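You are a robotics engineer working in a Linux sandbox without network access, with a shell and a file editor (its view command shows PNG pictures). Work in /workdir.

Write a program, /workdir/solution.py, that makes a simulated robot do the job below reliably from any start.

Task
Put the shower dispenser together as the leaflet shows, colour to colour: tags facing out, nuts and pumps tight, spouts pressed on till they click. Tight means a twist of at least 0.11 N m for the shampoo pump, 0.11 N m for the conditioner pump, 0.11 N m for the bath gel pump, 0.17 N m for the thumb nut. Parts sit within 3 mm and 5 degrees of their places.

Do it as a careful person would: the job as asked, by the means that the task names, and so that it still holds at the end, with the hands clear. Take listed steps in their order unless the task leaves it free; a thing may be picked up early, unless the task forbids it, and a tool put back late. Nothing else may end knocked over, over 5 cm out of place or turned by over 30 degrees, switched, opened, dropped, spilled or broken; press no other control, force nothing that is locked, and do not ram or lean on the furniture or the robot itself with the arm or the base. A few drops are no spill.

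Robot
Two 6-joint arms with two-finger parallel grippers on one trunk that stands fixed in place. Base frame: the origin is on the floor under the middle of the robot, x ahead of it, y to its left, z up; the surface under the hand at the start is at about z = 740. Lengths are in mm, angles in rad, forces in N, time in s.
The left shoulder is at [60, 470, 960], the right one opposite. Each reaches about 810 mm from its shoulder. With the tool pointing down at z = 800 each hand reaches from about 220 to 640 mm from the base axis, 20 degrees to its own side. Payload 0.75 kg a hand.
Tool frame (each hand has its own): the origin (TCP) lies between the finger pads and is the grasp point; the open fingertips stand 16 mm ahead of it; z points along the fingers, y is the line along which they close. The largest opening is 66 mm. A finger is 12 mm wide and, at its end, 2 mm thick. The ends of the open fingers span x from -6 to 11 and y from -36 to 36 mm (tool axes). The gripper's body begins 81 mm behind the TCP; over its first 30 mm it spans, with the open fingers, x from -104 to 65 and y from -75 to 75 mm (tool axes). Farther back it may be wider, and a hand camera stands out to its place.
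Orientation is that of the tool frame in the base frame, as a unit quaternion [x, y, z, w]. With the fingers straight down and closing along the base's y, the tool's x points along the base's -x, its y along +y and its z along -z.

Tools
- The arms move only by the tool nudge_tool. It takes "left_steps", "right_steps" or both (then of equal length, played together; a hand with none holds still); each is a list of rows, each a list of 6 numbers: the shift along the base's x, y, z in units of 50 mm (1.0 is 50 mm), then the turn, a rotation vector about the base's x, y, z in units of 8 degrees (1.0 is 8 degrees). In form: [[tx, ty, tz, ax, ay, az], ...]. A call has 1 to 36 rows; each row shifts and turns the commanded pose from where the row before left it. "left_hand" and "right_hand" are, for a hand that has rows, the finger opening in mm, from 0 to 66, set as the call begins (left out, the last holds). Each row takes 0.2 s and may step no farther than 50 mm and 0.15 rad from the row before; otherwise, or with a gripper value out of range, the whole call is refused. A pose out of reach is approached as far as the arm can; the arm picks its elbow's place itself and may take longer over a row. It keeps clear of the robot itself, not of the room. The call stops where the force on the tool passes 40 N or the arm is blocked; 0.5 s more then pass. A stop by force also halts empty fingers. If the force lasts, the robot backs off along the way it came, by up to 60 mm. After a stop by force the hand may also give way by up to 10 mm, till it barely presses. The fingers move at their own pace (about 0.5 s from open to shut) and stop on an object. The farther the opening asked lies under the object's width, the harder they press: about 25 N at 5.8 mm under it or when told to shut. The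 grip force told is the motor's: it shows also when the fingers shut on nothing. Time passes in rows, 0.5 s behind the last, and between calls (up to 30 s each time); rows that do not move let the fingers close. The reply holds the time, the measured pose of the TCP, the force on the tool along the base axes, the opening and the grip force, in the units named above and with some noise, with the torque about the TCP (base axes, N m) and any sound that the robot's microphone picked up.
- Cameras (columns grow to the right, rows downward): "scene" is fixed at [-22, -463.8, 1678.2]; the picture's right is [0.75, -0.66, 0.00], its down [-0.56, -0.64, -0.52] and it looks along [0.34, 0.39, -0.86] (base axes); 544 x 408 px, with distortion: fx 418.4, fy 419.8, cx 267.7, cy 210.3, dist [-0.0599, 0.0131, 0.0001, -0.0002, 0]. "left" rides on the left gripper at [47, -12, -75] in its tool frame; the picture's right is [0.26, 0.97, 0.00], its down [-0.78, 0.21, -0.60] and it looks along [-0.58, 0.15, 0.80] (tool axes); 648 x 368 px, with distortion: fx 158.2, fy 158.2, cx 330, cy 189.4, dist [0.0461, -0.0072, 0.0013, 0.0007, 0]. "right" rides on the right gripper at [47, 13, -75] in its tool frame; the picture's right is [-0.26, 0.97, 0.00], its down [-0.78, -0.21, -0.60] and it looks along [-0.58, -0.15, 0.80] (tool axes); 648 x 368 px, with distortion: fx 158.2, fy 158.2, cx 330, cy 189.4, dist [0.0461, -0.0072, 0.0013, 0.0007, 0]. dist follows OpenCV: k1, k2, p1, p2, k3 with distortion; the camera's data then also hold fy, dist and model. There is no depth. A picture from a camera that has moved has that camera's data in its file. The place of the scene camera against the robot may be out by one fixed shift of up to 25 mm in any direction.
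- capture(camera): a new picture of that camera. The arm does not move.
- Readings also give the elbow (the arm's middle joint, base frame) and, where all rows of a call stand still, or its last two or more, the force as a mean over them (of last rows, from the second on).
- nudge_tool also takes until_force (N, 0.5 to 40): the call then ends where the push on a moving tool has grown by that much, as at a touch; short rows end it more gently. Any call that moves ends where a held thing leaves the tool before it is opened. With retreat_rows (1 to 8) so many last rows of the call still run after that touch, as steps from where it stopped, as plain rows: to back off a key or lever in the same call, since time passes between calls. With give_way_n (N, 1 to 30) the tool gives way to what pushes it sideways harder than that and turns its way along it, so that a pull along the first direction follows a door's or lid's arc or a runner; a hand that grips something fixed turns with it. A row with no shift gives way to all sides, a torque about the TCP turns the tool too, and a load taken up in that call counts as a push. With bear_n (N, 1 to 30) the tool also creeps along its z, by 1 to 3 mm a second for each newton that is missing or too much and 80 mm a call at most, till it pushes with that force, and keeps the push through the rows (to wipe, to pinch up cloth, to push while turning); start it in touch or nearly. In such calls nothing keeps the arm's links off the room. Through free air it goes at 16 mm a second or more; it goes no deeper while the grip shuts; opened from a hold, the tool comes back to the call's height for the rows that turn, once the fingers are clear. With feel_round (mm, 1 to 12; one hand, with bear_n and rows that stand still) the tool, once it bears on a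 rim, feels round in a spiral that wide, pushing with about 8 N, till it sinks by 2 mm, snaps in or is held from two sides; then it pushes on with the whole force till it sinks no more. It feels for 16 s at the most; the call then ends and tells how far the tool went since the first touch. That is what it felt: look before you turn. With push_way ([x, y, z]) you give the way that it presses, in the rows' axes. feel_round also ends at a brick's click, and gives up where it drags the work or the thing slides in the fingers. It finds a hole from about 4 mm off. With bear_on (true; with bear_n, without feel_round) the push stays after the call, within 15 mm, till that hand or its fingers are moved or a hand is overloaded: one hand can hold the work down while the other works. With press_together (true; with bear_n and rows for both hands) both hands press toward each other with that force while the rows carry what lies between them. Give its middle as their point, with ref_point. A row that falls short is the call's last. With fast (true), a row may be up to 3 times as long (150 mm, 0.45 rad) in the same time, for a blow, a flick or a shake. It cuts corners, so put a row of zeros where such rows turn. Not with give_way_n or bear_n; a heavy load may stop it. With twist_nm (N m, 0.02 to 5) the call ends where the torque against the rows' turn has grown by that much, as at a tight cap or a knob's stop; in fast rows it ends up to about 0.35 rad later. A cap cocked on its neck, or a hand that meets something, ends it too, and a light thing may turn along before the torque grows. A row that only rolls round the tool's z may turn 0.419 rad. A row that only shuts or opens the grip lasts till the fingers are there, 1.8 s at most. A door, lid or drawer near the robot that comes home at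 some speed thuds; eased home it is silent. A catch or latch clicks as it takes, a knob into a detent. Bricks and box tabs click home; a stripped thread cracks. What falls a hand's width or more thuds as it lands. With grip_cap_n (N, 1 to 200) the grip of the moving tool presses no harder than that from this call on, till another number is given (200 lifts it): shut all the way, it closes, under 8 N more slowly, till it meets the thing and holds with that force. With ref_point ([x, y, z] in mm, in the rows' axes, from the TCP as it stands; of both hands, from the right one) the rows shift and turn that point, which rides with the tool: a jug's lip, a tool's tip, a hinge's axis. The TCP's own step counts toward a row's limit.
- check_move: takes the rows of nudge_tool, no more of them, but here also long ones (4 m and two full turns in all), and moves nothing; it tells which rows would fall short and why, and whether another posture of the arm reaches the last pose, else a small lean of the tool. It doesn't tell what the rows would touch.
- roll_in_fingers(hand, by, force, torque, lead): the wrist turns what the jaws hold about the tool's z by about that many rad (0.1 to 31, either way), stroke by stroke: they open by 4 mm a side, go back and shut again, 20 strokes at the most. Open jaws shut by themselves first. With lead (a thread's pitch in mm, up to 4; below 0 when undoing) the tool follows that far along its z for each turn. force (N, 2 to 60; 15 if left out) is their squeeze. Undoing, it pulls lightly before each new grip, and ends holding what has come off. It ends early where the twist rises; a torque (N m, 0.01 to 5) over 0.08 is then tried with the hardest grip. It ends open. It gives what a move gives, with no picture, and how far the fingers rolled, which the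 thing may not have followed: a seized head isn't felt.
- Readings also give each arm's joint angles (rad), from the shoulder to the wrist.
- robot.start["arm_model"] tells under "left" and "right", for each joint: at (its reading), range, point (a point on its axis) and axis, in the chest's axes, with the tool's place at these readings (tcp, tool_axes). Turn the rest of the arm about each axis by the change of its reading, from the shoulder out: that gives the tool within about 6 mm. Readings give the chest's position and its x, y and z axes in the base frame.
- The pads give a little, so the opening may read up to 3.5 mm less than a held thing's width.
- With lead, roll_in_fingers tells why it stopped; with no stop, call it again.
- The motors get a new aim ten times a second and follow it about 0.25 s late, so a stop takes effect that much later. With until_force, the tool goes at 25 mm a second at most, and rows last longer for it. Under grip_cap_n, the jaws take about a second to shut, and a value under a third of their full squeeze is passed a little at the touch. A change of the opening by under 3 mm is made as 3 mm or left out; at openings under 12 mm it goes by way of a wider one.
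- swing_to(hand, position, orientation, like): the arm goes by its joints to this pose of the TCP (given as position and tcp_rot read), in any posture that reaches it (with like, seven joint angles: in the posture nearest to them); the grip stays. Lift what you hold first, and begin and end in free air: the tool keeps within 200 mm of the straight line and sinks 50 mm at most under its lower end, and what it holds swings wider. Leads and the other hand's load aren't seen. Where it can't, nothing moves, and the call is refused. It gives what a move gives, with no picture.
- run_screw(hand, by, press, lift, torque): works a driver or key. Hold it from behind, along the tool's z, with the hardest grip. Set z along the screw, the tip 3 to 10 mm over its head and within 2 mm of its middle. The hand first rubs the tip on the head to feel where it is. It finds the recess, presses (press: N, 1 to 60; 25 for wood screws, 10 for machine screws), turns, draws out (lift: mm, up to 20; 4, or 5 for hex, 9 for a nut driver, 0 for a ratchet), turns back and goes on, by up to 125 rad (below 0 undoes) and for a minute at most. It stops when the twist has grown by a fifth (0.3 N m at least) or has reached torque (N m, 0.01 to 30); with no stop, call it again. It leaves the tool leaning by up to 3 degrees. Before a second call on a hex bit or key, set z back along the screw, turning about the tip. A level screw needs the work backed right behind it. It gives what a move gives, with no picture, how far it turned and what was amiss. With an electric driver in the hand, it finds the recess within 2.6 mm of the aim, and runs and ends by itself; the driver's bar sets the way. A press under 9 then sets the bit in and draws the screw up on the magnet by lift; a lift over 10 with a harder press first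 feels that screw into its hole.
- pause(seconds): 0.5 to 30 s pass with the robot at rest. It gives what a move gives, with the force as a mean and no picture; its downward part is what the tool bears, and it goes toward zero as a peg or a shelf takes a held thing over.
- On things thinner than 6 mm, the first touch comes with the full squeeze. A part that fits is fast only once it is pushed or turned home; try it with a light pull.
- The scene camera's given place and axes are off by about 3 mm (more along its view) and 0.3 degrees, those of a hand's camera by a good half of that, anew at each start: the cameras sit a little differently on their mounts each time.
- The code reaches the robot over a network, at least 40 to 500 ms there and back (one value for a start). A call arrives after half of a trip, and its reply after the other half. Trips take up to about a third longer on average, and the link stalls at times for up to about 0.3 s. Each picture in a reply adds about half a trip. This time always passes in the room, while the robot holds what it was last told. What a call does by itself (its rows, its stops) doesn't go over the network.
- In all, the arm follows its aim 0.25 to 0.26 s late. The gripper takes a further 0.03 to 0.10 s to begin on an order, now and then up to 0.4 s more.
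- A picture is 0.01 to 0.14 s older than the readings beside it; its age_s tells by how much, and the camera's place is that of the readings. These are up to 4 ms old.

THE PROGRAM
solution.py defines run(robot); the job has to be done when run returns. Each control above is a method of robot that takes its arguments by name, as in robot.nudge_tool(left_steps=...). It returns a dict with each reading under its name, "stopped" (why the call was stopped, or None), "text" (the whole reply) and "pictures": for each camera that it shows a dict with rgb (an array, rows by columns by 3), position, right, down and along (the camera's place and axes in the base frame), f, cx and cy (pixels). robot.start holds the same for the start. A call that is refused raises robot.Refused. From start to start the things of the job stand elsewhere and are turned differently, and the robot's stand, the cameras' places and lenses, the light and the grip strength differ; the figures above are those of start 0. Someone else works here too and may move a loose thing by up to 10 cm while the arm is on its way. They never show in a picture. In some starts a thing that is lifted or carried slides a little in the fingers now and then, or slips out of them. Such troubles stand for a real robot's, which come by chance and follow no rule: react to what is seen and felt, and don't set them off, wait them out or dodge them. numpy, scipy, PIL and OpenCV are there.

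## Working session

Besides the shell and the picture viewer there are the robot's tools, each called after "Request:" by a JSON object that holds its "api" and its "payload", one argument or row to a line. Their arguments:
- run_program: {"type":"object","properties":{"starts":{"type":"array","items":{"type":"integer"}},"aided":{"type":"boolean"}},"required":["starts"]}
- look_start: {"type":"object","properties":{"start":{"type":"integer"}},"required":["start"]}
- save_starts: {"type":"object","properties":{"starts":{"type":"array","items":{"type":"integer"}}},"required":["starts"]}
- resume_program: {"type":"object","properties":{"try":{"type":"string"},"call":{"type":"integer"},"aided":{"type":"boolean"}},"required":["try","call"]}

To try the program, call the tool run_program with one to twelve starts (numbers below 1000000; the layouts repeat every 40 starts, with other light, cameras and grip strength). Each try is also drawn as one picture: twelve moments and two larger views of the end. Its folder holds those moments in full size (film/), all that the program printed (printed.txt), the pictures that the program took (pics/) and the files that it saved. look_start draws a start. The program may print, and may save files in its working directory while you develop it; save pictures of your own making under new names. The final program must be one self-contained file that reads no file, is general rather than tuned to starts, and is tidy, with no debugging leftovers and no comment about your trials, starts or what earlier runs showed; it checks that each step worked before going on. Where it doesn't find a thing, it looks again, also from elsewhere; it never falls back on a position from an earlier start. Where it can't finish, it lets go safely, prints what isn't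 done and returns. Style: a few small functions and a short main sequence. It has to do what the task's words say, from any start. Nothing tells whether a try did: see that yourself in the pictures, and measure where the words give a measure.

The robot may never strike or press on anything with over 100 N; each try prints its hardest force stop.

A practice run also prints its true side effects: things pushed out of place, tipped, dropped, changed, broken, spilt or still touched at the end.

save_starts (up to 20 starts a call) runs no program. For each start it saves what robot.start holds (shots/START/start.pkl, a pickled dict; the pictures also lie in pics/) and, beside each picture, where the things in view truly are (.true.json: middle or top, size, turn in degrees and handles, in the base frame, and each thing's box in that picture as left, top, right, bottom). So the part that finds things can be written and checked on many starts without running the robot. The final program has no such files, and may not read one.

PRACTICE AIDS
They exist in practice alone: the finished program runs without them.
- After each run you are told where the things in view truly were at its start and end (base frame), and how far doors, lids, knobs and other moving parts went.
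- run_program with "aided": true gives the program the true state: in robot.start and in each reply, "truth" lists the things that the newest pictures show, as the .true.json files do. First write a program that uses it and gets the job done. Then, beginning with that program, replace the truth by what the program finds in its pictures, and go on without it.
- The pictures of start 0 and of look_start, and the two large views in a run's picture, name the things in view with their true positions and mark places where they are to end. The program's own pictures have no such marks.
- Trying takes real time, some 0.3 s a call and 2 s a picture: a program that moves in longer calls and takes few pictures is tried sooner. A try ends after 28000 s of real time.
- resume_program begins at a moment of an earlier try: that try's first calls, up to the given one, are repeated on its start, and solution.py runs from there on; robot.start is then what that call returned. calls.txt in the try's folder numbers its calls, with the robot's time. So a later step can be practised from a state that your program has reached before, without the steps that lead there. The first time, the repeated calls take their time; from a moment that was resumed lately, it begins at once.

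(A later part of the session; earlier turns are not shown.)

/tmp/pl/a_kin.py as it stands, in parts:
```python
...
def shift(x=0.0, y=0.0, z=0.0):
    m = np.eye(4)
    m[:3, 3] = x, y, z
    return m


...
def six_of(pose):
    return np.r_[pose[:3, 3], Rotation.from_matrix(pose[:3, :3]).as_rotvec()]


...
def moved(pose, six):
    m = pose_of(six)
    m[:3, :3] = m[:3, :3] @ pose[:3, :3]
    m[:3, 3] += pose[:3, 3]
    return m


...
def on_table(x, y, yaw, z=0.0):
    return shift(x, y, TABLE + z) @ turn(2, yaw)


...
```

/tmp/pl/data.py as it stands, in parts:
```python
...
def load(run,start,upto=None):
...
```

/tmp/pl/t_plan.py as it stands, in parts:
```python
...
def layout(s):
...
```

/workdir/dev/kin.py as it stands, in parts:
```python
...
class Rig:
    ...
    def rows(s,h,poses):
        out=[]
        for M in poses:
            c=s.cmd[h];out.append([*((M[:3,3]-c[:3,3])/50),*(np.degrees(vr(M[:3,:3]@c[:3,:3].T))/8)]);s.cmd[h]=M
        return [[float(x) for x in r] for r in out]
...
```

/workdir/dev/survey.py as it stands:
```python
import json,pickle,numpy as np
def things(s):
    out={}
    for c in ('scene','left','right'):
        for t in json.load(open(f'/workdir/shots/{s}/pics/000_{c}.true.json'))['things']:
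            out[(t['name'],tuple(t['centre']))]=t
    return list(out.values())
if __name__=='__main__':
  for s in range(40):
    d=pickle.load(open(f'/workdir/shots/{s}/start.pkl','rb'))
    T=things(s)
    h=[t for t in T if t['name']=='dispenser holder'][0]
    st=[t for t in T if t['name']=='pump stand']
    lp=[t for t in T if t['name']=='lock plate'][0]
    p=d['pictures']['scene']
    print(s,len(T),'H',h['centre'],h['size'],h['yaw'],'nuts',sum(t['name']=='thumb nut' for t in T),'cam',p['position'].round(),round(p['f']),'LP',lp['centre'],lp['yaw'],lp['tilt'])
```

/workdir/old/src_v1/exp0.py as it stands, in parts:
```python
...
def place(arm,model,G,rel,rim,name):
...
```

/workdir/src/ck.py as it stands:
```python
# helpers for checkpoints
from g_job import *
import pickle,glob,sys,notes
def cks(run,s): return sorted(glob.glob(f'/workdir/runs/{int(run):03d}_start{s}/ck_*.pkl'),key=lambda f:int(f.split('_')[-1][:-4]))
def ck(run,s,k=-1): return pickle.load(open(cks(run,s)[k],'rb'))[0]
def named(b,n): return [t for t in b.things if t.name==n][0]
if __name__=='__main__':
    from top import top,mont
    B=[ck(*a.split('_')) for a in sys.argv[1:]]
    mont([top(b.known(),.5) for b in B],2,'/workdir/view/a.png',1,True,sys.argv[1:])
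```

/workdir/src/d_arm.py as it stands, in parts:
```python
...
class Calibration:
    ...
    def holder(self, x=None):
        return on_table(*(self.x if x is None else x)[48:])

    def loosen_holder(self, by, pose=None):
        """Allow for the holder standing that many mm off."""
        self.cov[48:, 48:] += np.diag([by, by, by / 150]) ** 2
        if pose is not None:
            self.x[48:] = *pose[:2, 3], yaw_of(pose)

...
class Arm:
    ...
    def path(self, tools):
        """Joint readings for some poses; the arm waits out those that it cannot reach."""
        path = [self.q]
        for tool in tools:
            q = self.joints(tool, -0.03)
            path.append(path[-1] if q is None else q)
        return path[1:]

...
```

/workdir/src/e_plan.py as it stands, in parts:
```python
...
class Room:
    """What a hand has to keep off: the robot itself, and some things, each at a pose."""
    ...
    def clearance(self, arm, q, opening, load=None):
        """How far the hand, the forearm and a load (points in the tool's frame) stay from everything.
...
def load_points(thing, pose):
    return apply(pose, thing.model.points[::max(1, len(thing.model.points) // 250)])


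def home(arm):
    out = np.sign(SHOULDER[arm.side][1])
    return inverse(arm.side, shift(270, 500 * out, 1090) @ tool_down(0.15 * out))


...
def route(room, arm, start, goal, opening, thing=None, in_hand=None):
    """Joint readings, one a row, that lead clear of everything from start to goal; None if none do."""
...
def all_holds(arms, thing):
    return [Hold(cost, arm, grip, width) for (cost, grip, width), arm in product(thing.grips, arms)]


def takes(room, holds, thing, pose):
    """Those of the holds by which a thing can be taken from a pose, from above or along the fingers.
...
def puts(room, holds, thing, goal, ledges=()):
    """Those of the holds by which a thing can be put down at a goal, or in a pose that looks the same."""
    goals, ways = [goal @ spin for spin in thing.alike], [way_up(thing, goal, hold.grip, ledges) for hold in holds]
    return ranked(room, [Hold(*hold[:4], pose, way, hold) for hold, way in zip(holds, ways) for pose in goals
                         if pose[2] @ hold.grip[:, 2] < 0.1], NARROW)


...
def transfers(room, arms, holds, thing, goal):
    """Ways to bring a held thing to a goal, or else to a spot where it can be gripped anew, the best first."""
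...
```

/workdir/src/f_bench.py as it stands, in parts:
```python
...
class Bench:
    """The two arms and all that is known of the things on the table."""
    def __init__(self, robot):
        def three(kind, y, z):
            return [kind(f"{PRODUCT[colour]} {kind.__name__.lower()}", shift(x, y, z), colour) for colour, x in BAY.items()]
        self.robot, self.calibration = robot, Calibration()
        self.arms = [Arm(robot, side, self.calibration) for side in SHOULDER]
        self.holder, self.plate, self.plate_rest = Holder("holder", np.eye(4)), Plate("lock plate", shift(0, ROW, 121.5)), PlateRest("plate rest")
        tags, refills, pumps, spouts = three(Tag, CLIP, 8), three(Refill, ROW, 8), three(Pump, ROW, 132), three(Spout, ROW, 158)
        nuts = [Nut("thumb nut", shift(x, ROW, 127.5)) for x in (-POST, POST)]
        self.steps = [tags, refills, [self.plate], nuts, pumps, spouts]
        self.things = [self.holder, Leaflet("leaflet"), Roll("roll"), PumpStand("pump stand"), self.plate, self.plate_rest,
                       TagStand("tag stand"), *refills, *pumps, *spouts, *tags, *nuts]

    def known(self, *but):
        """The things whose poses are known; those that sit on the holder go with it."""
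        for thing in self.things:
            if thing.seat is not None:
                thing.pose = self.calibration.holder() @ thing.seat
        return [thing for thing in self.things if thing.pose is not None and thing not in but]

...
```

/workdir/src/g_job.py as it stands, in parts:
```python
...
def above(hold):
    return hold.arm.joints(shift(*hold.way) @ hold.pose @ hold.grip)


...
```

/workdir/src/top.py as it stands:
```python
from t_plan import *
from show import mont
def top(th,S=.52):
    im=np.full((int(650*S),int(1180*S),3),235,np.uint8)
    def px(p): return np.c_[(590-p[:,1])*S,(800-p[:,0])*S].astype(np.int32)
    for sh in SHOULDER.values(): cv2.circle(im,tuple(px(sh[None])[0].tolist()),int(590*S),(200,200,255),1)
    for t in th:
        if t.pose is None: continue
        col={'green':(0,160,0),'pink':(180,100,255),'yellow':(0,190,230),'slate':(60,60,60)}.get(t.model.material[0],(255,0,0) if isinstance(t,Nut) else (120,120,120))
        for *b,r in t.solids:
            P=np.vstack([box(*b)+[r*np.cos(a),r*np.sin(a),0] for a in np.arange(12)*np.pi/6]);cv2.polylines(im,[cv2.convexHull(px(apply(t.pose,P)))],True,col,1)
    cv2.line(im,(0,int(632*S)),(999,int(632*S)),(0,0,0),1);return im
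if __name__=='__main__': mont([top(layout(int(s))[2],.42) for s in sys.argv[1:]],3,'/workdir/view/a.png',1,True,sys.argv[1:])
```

```bash
cd /workdir/runs; for s in 51 55 65 47; do echo "== $s"; sed -n '/grip /,$p' 041_start$s/notes.txt | grep -v "learn\|settle\|chose" | sed 's/  */ /g' | cut -c1-140; done; grep -n "def \|class " ../dev/survey.py | head
```

```text
== 51
[53 t85 p24] grip wall 22
[62 t107 p25] grasp 4 3.90 26.80 [-0.71 0.26 -1.92 -0.32 -0.13 -0.22]
[62 t107 p25] t [([443.0, 100.0, 809.0], -90.0, 0)]
[63 t108 p25] lift 5 [-0.51 0.29 0.61 0.05 0.15 -0.06] [-2.9, 1.2, -12.1] 3.90 [([443.0, 100.0, 810.0], -90.0, 0)]
[64 t110 p25] lift 10 [-1.43 0.27 1.51 0.33 0.4 -0.18] [-4.4, 2.6, -14.9] 3.90 [([442.0, 100.0, 810.0], -90.0, 1)]
[65 t111 p25] lift 15 [-2.46 1.45 2.81 0.73 0.71 -0.12] [-2.2, 0.4, -16.5] 4.00 [([441.0, 101.0, 811.0], -90.0, 2)]
[66 t113 p25] lift 20 [-3.48 1.63 4.62 0.93 1.05 -0.08] [-3.6, -0.1, -16.8] 4.30 [([439.0, 101.0, 811.0], -90.0, 3)]
[67 t115 p25] lift 30 [-5.14 2.98 8.23 1.55 1.85 -0.06] [-3.9, 1.4, -18.7] 4.80 [([437.0, 102.0, 813.0], -89.0, 4)]
[68 t117 p25] STOPPED stopped in row 9 (left hand): the arm was blocked; the commanded pose is now the measured one
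[71 t124 p25] set down [ 4.58 -0.66 12.22 -1.21 -1.05 0.28]
== 55
[53 t92 p24] grip sock 62
[61 t114 p25] grasp 4 2.80 30.40 [-0.05 -0.56 -0.62 0.44 0.01 0. ]
[61 t114 p25] t [([403.0, 133.0, 809.0], -89.0, 0)]
[62 t115 p25] lift 5 [-1.96 1.25 0.46 0.5 0.54 -0.43] [1.4, -0.7, -11.3] 2.80 [([401.0, 135.0, 810.0], -90.0, 0)]
[63 t117 p25] lift 10 [-3.13 2.58 0.05 0.89 0.8 -0.46] [4.2, -5.0, -11.8] 3.00 [([400.0, 136.0, 809.0], -90.0, 0)]
[64 t119 p25] lift 15 [-4.09 4.12 0.42 1.3 1.25 -0.14] [4.4, -4.4, -14.5] 3.00 [([399.0, 138.0, 810.0], -90.0, 0)]
[65 t121 p25] lift 20 [-4.66 5.05 2. 1.67 1.56 0.15] [5.4, -4.5, -18.8] 3.00 [([398.0, 139.0, 811.0], -89.0, 1)]
[66 t123 p25] lift 30 [-7.1 7.52 3.06 2.37 2.3 -0.08] [3.3, -3.2, -20.8] 3.20 [([397.0, 142.0, 812.0], -89.0, 2)]
[67 t125 p25] STOPPED stopped in row 7 (left hand): the arm was blocked; the commanded pose is now the measured one
[70 t133 p25] set down [-0.07 -0.57 2.18 -0.22 -0.15 -0.13]
== 65
[53 t92 p24] grip sock 12
[60 t117 p25] grasp 4 2.90 32.80 [ 0.03 1.44 0.22 -0.09 0.13 0.06]
[60 t117 p25] t [([526.0, 16.0, 809.0], -90.0, 0)]
[61 t118 p25] lift 5 [-1.22 0.57 0.26 0.05 0.57 0.06] [8.2, -8.6, -5.1] 2.90 [([525.0, 16.0, 809.0], -90.0, 0)]
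[62 t120 p25] lift 10 [-3.24 1.97 0.03 0.63 1. 0.45] [9.7, -11.7, -10.9] 2.90 [([523.0, 18.0, 809.0], -90.0, 0)]
[63 t121 p25] lift 15 [-3.3 2.04 0.05 0.36 1.2 0.31] [9.4, -12.5, -7.9] 2.90 [([523.0, 18.0, 809.0], -90.0, 0)]
[64 t123 p25] lift 20 [-5.1 3.73 0.05 0.9 1.71 0.62] [8.8, -12.5, -12.7] 2.90 [([521.0, 20.0, 809.0], -90.0, 0)]
[65 t126 p25] lift 30 [-7.72 5.17 -0.04 1.42 2.4 1.09] [6.4, -7.8, -15.9] 2.90 [([519.0, 21.0, 809.0], -89.0, 0)]
[66 t128 p25] STOPPED stopped in row 8 (left hand): the arm was blocked; the commanded pose is now the measured one
[67 t132 p25] STOPPED stopped in row 15 (left hand): the arm was blocked; the commanded pose is now the measured one
== 47
[53 t102 p24] grip sock 66
[60 t128 p25] grasp 4 2.70 29.30 [-0.39 0.46 0.99 -0.06 0.1 0.02]
[60 t128 p25] t [([393.0, -50.0, 809.0], -90.0, 0)]
[61 t130 p25] lift 5 [-1.34 -0.97 0.24 -0.38 0.36 -0.15] [-0.2, -0.8, -9.0] 3.00 [([392.0, -51.0, 809.0], -90.0, 0)]
[62 t131 p25] lift 10 [-2.66 -2.45 0.97 -0.86 0.83 -0.17] [-0.9, 0.6, -9.5] 3.00 [([391.0, -53.0, 810.0], -90.0, 0)]
[63 t133 p25] lift 15 [-5.02 -4.67 -0.13 -1.16 1.44 -0.3 ] [5.1, 7.6, -9.5] 3.00 [([388.0, -55.0, 809.0], -91.0, 0)]
[64 t135 p25] lift 20 [-5.08 -4.48 2.36 -1.38 1.52 -0.4 ] [0.9, 2.2, -17.4] 3.00 [([388.0, -54.0, 811.0], -91.0, 1)]
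[65 t137 p25] lift 30 [-5.66 -6.08 5.38 -2.02 2.08 -0.43] [5.3, 4.5, -19.2] 3.00 [([388.0, -55.0, 814.0], -91.0, 2)]
[66 t140 p25] STOPPED stopped in row 7 (right hand): the arm was blocked; the commanded pose is now the measured one
[67 t142 p25] STOPPED stopped in row 7 (right hand): the arm was blocked; the commanded pose is now the measured one
2:def things(s):
```

```bash
cd /workdir/src; export OMP_NUM_THREADS=1 OPENBLAS_NUM_THREADS=1; echo '{}' > cfg.json; cat > /tmp/f.py <<'E'
from ck import *
import os
sys.path.insert(0,'/workdir/dev');import survey
for d in sorted(glob.glob('/workdir/runs/0[34][0-9]_start*')):
    r=int(d.split('/')[-1][:3]);s=int(d.split('start')[-1])
    if r<39 or not cks(r,s): continue
    b=ck(r,s,0);T=survey.things(s%40);h=[t for t in T if 'holder' in t['name']][0]
    C=on_table(*h['centre'][:2],h['yaw']*DEG)@inv(b.calibration.holder());b.known()
    F=[(t.name,None if t.pose is None else C@t.pose) for t in b.things];miss=[n for n,p in F if p is None]
    if miss: print(r,s,miss)
    pickle.dump(F,open(f'/workdir/view/found_{s%40}.pkl','wb'))
print([s for s in range(40) if not os.path.exists(f'/workdir/view/found_{s}.pkl')])
E
PYTHONPATH=. python3 /tmp/f.py; sed -i 's/top(layout(int(s))\[2\],.42) for s in sys.argv\[1:\]\],3/top(layout(int(s))[2],.32) for s in sys.argv[1:]],4/' top.py; python3 top.py $(seq 0 19); cp ../view/a.png ../view/b.png; python3 top.py $(seq 20 39)
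```

```text
Traceback (most recent call last):
  File "/tmp/f.py", line 1, in <module>
    from ck import *
  File "/workdir/src/ck.py", line 2, in <module>
    from g_job import *
  File "/workdir/src/g_job.py", line 1, in <module>
    from f_bench import *  # DEV
    ^^^^^^^^^^^^^^^^^^^^^
  File "/workdir/src/f_bench.py", line 1, in <module>
    from e_plan import *  # DEV
    ^^^^^^^^^^^^^^^^^^^^
  File "/workdir/src/e_plan.py", line 1, in <module>
    from d_arm import *  # DEV
    ^^^^^^^^^^^^^^^^^^^
  File "/workdir/src/d_arm.py", line 1, in <module>
    from c_vision import *  # DEV
    ^^^^^^^^^^^^^^^^^^^^^^
  File "/workdir/src/c_vision.py", line 1, in <module>
    from b_models import *  # DEV
    ^^^^^^^^^^^^^^^^^^^^^^
  File "/workdir/src/b_models.py", line 1, in <module>
    from a_kin import *  # DEV
    ^^^^^^^^^^^^^^^^^^^
  File "/workdir/src/a_kin.py", line 2, in <module>
    import cv2
ModuleNotFoundError: No module named 'cv2'
```

View /workdir/view/b.png

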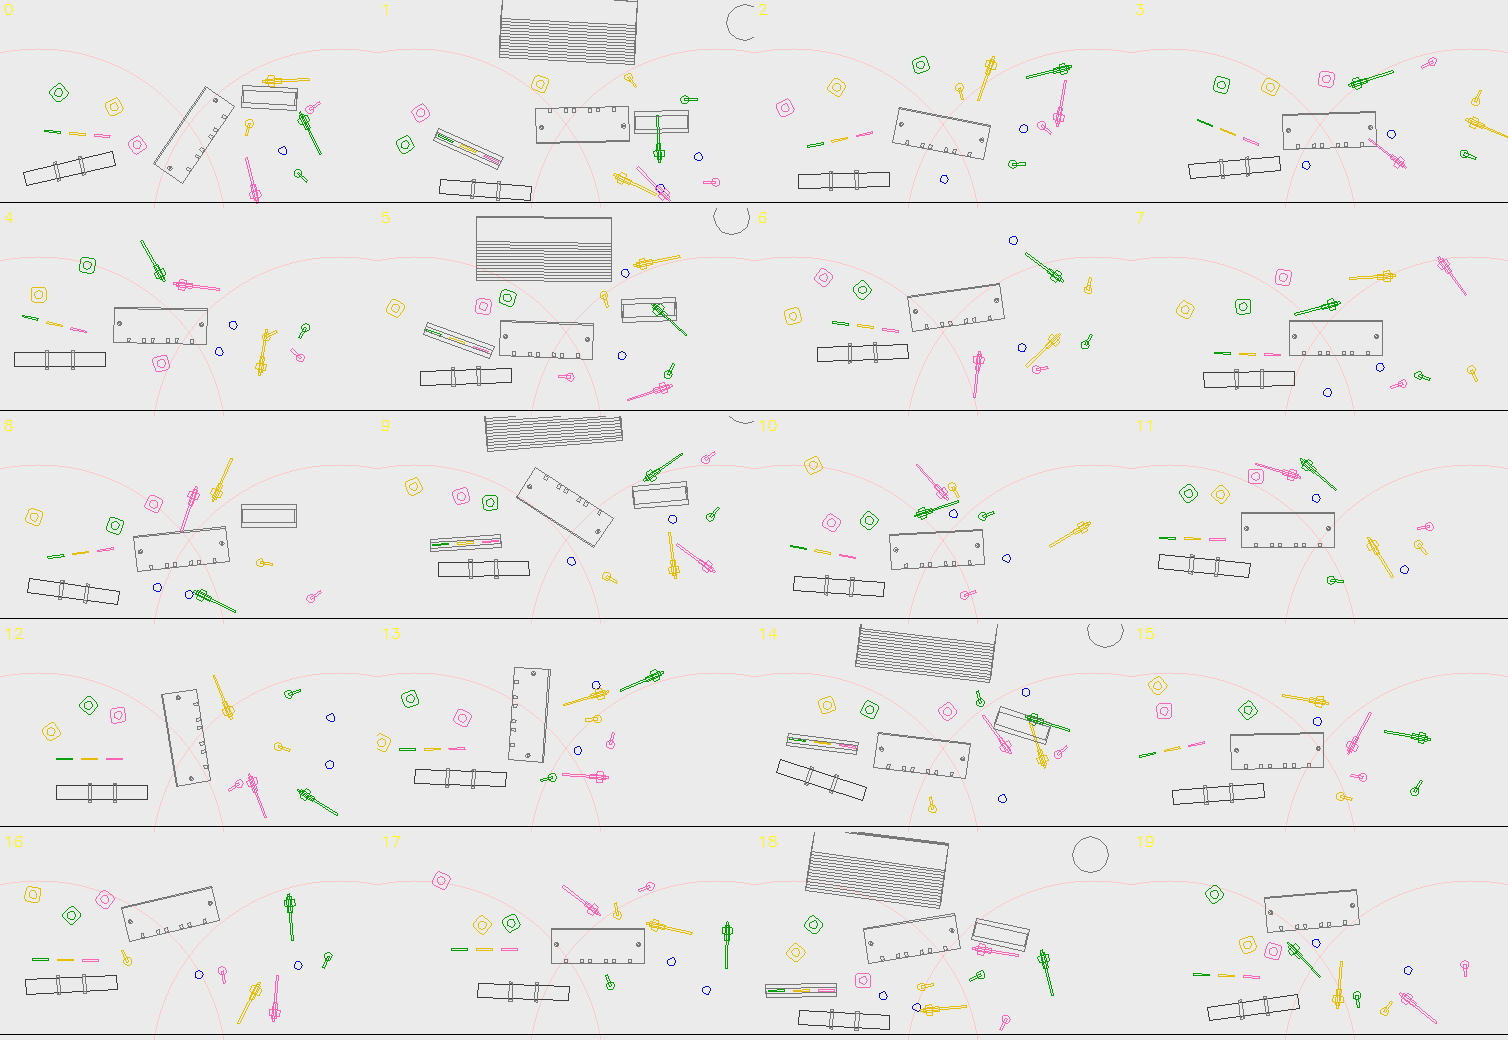

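View /workdir/view/a.png

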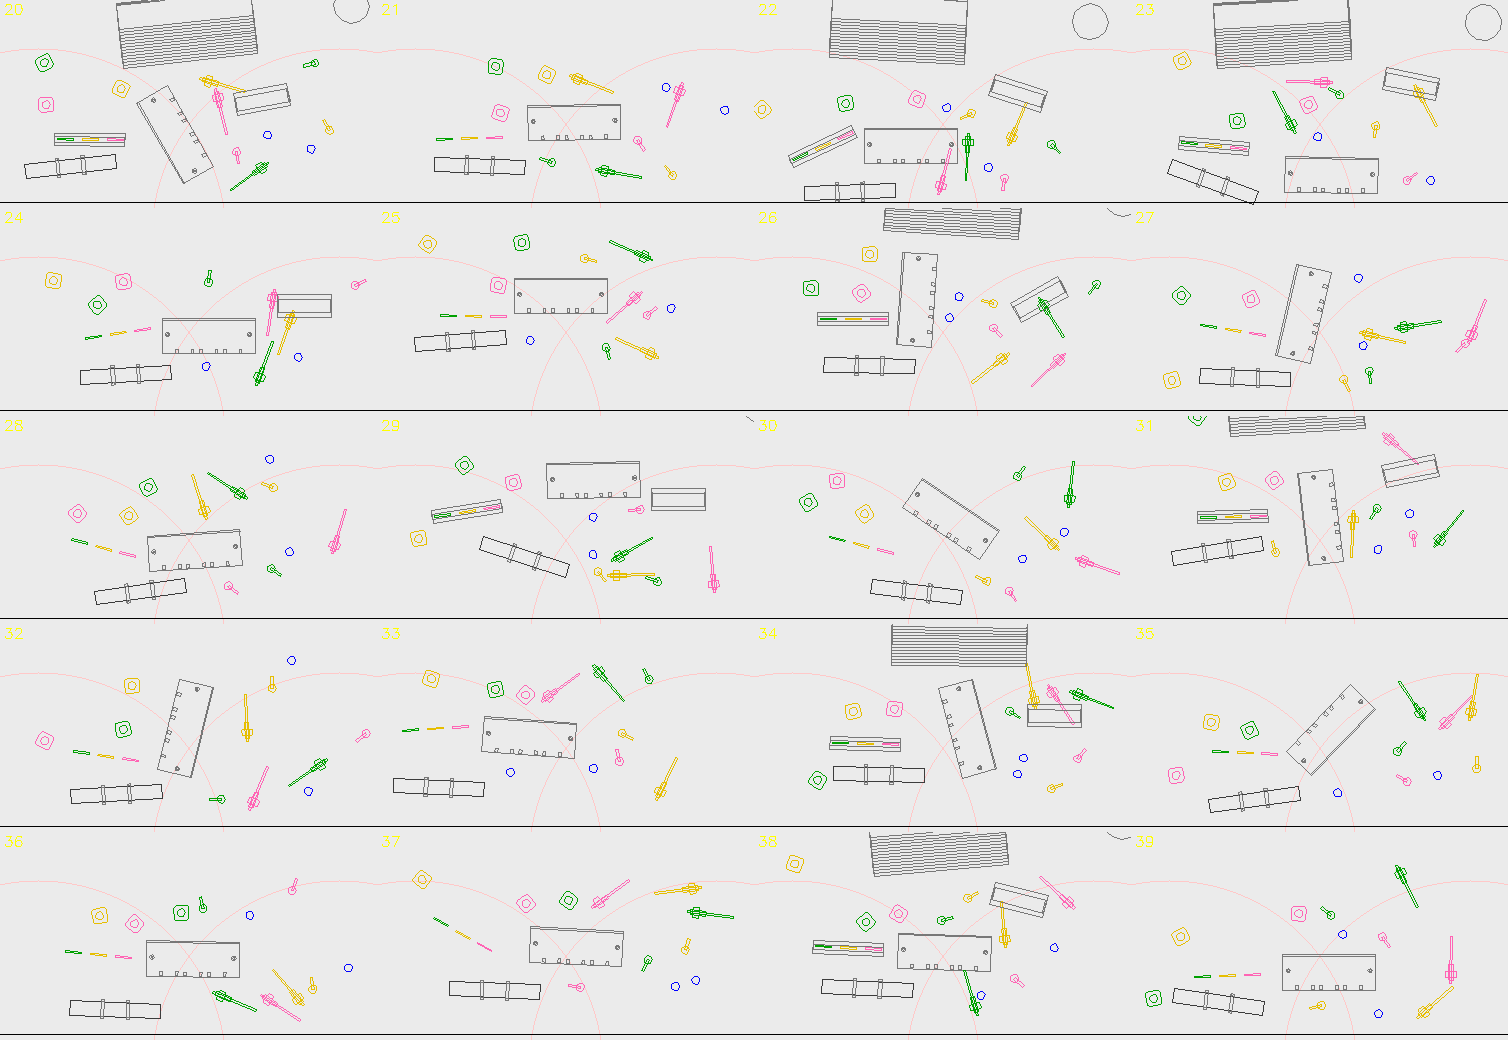

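```bash
cd /workdir/src; export OMP_NUM_THREADS=1 OPENBLAS_NUM_THREADS=1; cp /tmp/f.py mkfound.py; python3 mkfound.py; python3 top.py 6 12 13 16 19 25 27 30 32 35 37 10 11 15 17 33; cat > /tmp/b.py <<'E'
import sys;sys.path.insert(0,'/workdir/src')
from data import *
for s in (51,55,65,47,57,70,73,80,53):
    L=notes.load(41,s);cmd={}
    for l in L:
        r=l['r']
        if 'left_position' not in r: continue
        for side in('left','right'):
            p=np.array(r[side+'_position']);rows=l['kw'].get(side+'_steps')
            if side not in cmd: cmd[side]=p.copy()
            if rows:
                if r['stopped']:
                    k=int(r['stopped'].split('row ')[1].split()[0]);c=cmd[side]+50*np.array(rows)[:k,:3].sum(0)
                    print(s,k,len(rows),'lag',(c-p).round(),round(norm(c-p)),'step',round(50*norm(rows[k-1][:3])),r['stopped'][30:60]);cmd[side]=p.copy();break
                else: cmd[side]+=50*np.array(rows)[:,:3].sum(0)
        if r.get('stopped'): break
E
python3 /tmp/b.py
```

```text
39 90 ['leaflet', 'bath gel spout']
40 61 ['leaflet', 'bath gel spout']
41 65 ['shampoo pump']
41 99 ['thumb nut']
[]
51 9 10 lag [ 12. -11. 111.] 112 step 12 the arm was blocked; the comma
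55 7 14 lag [ 21. -18. 104.] 107 step 12 the arm was blocked; the comma
65 8 15 lag [ 18. -16. 112.] 114 step 11 the arm was blocked; the comma
47 7 14 lag [ 18.  17. 100.] 103 step 12  the arm was blocked; the comm
57 4 5 lag [  5.  10. 114.] 114 step 10  the arm was blocked; the comm
70 4 6 lag [  8.  18. 142.] 144 step 11  the arm was blocked; the comm
73 4 6 lag [  5.  -9. 118.] 119 step 10 the arm was blocked; the comma
80 8 14 lag [ 12.  23. 116.] 118 step 12  the arm was blocked; the comm
53 10 10 lag [14. -6. 96.] 97 step 0  the arm was blocked; the comm
```

View /workdir/view/a.png

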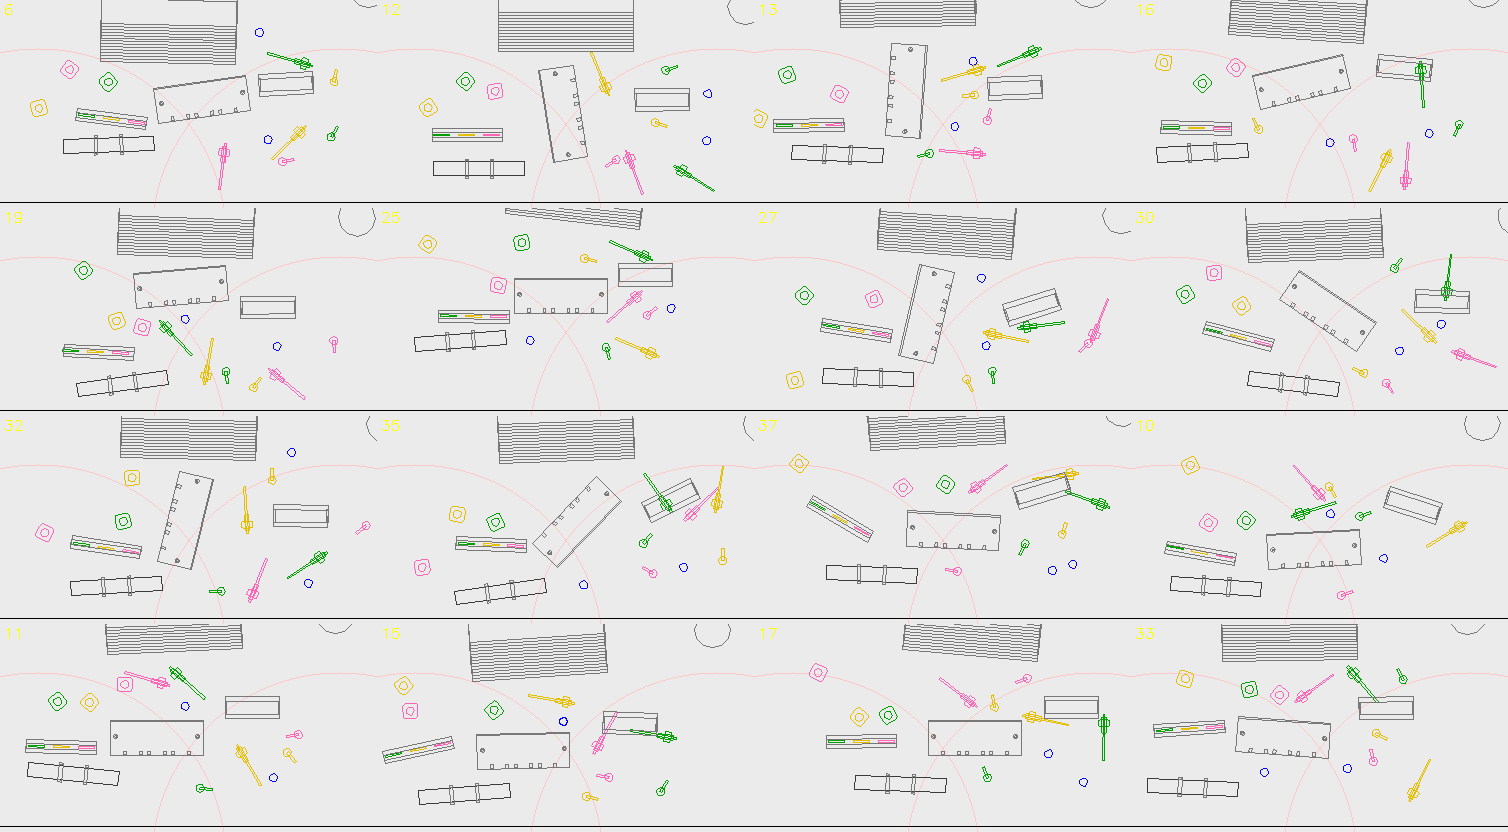

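```bash
cd /workdir/src; export OMP_NUM_THREADS=1 OPENBLAS_NUM_THREADS=1; cat > why.py <<'E'
from ck import *
import time
def why(b,p):
    room=b.room(p);G=b.calibration.holder()@p.place@shift(z=p.thread);t=time.time()
    tk=list(takes(room,all_holds(b.arms,p),p,p.pose));print(p.name,six_of(p.pose)/UNITS,'takes',len(tk),[(h.arm.side[0],h.width,round(h.cost,1)) for h in tk[:3]],'puts',[(h.arm.side[0],round(h.cost,1)) for h in islice(puts(room,all_holds(b.arms,p),p,G,p.ledges),3)],round(time.time()-t,1))
    for c in transfers(room,b.arms,tk,p,G):
        a=c.arm;load=load_points(p,inv(c.grip));t=time.time()
        print('  ',a.side,c.width,round(c.cost,1),c.pose[:3,3].round(),'way',c.then.way.round(),'free',[round(room.clearance(a,q,c.width,load),1) for q in(above(c.then),above(c))],bool(route(room,a,above(c.then),above(c),c.width,p,inv(c.grip))),bool(route(b.room(),a,a.q,above(c.then),c.width+WIDE)),round(time.time()-t,1))
if __name__=='__main__':
    for s,n in((61,'conditioner pump'),(79,'shampoo pump'),(75,'shampoo tag')):
        b=ck(40,s);why(b,named(b,n))
    b=ck(40,61);a=b.arms[1];room=b.room();t=time.time()
    for _ in range(200): room.clearance(a,a.q,30)
    print((time.time()-t)/200)
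E
python3 why.py; sed -n '/=====/,$p' ../runs/040_start75/notes.txt | grep -v learn | head -8 | cut -c1-150;  sed -n '/STOPPED/,$p' ../runs/040_start77/notes.txt | grep -v learn | head -9 | cut -c1-150; sed -n '/TROUBLE/,$p' ../runs/040_start67/notes.txt | grep "nut" | head -8 | cut -c1-150
```

```text
conditioner pump [ 500.47 -349.73  757.66   16.1    81.89  -17.77] takes 78 [('r', 33, np.float64(1.2)), ('r', 33, np.float64(1.3)), ('r', 33, np.float64(1.4))] puts [('r', np.float64(0.8)), ('r', np.float64(0.8)), ('r', np.float64(0.8))] 1.1
   right 33 3.1 [421. -25. 878.] way [ 0.  0. 55.] free [np.float64(30.0), np.float64(20.0)] False True 0.2
   right 33 3.2 [421. -25. 878.] way [ 0.  0. 55.] free [np.float64(30.0), np.float64(20.0)] False True 0.2
   right 33 3.3 [421. -25. 878.] way [ 0.  0. 55.] free [np.float64(30.0), np.float64(20.0)] False True 0.2
   right 33 3.4 [421. -25. 878.] way [ 0.  0. 54.] free [np.float64(30.0), np.float64(20.0)] False True 0.2
   right 33 3.4 [421. -25. 878.] way [ 0.  0. 55.] free [np.float64(30.0), np.float64(20.0)] False True 0.2
   right 33 3.4 [421. -25. 878.] way [ 0.  0. 53.] free [np.float64(30.0), np.float64(20.0)] False True 0.2
shampoo pump [ 663.97 -256.25  755.06  -19.98   85.1    21.06] takes 0 [] puts [('l', np.float64(0.4)), ('l', np.float64(0.4)), ('l', np.float64(0.4))] 0.7
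shampoo tag [401.42 309.43 746.18   0.38  -0.18 -92.11] takes 28 [('l', 5, np.float64(1.2)), ('l', 5, np.float64(1.4)), ('l', 5, np.float64(1.5))] puts [] 0.2
0.0005348813533782959
[53 t92 p24] ===== shampoo tag real 95
[55 t102 p25] locate shampoo tag 0.99 66 [ 0.65 -1.55  0.65  0.04  0.07 -0.81] TRUE [ 2.4  1.  -1.8] yaw -1 tilt 0
[55 t102 p25] ink -1 0.42
[55 t102 p25] TROUBLE no hand can move the shampoo tag
[59 t107 p26] locate shampoo tag 1.00 69 [-0.36  0.01  0.17  0.11 -0.01  0.4 ] TRUE [ 2.1  0.7 -2. ] yaw -1 tilt 0
[59 t107 p26] ink -1 0.41
[59 t107 p26] TROUBLE no hand can move the shampoo tag
[63 t113 p27] locate shampoo tag 1.00 63 [-0.25  0.06  0.14  0.04 -0.01  0.3 ] TRUE [ 1.9  0.6 -2.1] yaw -1 tilt 0
[94 t168 p32] STOPPED stopped in row 15 (left hand): the held thing left the tool; the commanded pose is now the measured one
[94 t168 p32] TROUBLE the left arm was stopped: stopped in row 15 (left hand): the held thing left the tool; the commanded pose is now the measured on
[101 t184 p34] found conditioner tag [0.92 0.96] [332.43 -31.56 741.49 -73.65  62.97 -63.89]
[103 t189 p35] locate conditioner tag 0.81 74 [ 1.03 -0.94 -0.22  0.26  0.19  0.02] TRUE [ 1.  -0.8  0.8] yaw 1 tilt 90
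[103 t189 p35] ink -1 0.00
[103 t189 p35] TROUBLE no hand can move the conditioner tag
[107 t195 p36] locate conditioner tag 0.83 72 [ 0.24 -0.12  0.04  0.07  0.29 -0.06] TRUE [ 0.9 -1.1  0.9] yaw 1 tilt 90
[107 t195 p36] ink -1 0.00
[107 t195 p36] TROUBLE no hand can move the conditioner tag
[316 t486 p64] TROUBLE the thumb nut does not sit right
[350 t532 p79] found thumb nut [0.4 0.9] [ 370.68 -132.06  742.26   -0.05    0.01   -0.  ]
[368 t565 p87] found thumb nut [0.24 0.62] [426.38 174.76 739.61   0.    -0.01  -0.  ]
[368 t565 p87] chose thumb nut left 12.72 24 [594.25  32.68 873.5 ] 40.00
[370 t574 p88] locate thumb nut 0.30 19 [ 8.12 -2.06  0.02  0.01 -0.    0.  ] TRUE [184.5 -89.1 133.4] yaw -16 tilt 90
[402 t619 p103] found thumb nut [0.41 0.86] [ 370.5  -131.94  742.03   -0.03    0.03   -0.  ]
[420 t653 p111] found thumb nut [0.23 0.69] [425.94 175.06 739.59   0.    -0.01  -0.  ]
[420 t653 p111] chose thumb nut left 12.88 24 [594.25  32.68 873.5 ] 40.00
```

```bash
cd /workdir/src; export OMP_NUM_THREADS=1 OPENBLAS_NUM_THREADS=1; mkdir -p ../old/v41; cp *.py ../old/v41/; cat > fake.py <<'E'
# a bench with the poses of a layout and the calibration of some run
from ck import *
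from t_plan import layout
CK=[f for d in sorted(glob.glob('/workdir/runs/04[01]_start*')) for f in cks(d.split('/')[-1][:3],d.split('start')[-1])[:1]]
def bench_of(s,k=0):
    old=pickle.load(open(CK[(s*7+k*3)%len(CK)],'rb'))[0];H,steps,th=layout(s%40)
    class R: pass
    init=Arm.__init__;Arm.__init__=lambda *a:None;b=Bench(R());Arm.__init__=init
    b.arms,b.calibration=old.arms,old.calibration
    for a in b.arms: a.q=home(a);a.parked=True;a.opening=66
    b.calibration.loosen_holder(0,H.pose);b.holder.seat=np.eye(4);P=[(t.name,t.pose) for t in th]
    for t in b.things[1:]:
        x=[p for p in P if p[0]==t.name.replace('plate rest','rest')][0];P=[p for p in P if p is not x];t.pose=x[1]
    b.known();return b
E
cat > /tmp/s.py <<'E'
import sys;sys.path.insert(0,'/workdir/src')
from fake import *
for s in map(int,sys.argv[1:]):
    b=bench_of(s);S=named(b,'pump stand');S0=S.pose
    for p in sum(b.steps[3:],[]):
        def c(pose,full=False):
            r=Room({t:(pose if t is S else t.pose) for t in b.known(p) if (isinstance(t,Fixture) or full) and (t is not S or pose is not None)});h=next(takes(r,all_holds(b.arms,p),p,p.pose),None);return (round(float(h.cost),1),h.width) if h else (99,0)
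        if norm((p.pose-S0)[:2,3])>220: continue
        a,f=c(S0),c(None)
        if a[0]>7:
            best=min((c(moved(S0,[42*np.cos(t),42*np.sin(t),0,0,0,y*DEG])),round(t/DEG),y) for t in np.arange(8)*np.pi/4 for y in(0,-20,20)) if a[0]>11 else ''
            print(s,p.name,p.pose[:2,3].round(),'now',a,'without',f,'shifted',best,flush=True)
E
(python3 /tmp/s.py $(seq 0 19) > /tmp/o1 2>&1 & python3 /tmp/s.py $(seq 20 39) > /tmp/o2 2>&1; wait); cat /tmp/o1 /tmp/o2
```

```text
0 bath gel pump [ 552. -262.] now (8.3, 4) without (0.7, 33) shifted 
5 shampoo pump [ 477. -296.] now (9.8, 4) without (0.5, 33) shifted 
6 shampoo pump [ 603. -352.] now (99, 0) without (0.6, 33) shifted ((0.8, 33), 180, -20)
7 bath gel pump [ 585. -201.] now (8.0, 4) without (0.7, 33) shifted 
9 shampoo pump [ 619. -274.] now (99, 0) without (0.7, 33) shifted ((1.8, 33), 225, 20)
13 thumb nut [609. -95.] now (99, 0) without (2.8, 24) shifted ((2.8, 24), 225, -20)
13 bath gel pump [ 579. -100.] now (10.3, 4) without (3.0, 33) shifted 
14 shampoo pump [ 500. -292.] now (9.6, 4) without (0.5, 33) shifted 
16 shampoo pump [ 572. -316.] now (8.4, 4) without (0.5, 33) shifted 
23 bath gel pump [ 502. -314.] now (7.3, 33) without (0.4, 33) shifted 
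25 shampoo pump [ 652. -238.] now (99, 0) without (1.2, 33) shifted ((6.1, 33), 180, -20)
25 bath gel spout [642. -58.] now (99, 0) without (99, 0) shifted ((99, 0), 0, -20)
31 conditioner pump [ 722. -224.] now (99, 0) without (7.4, 4) shifted ((12.6, 4), 45, 20)
33 shampoo pump [ 640. -110.] now (99, 0) without (2.6, 33) shifted ((2.8, 33), 180, 20)
33 shampoo spout [ 626. -260.] now (8.0, 24) without (1.0, 24) shifted 
34 bath gel pump [ 569. -284.] now (8.0, 4) without (0.5, 33) shifted 
39 shampoo pump [ 660. -259.] now (99, 0) without (1.0, 33) shifted ((1.1, 33), 180, 0)
```

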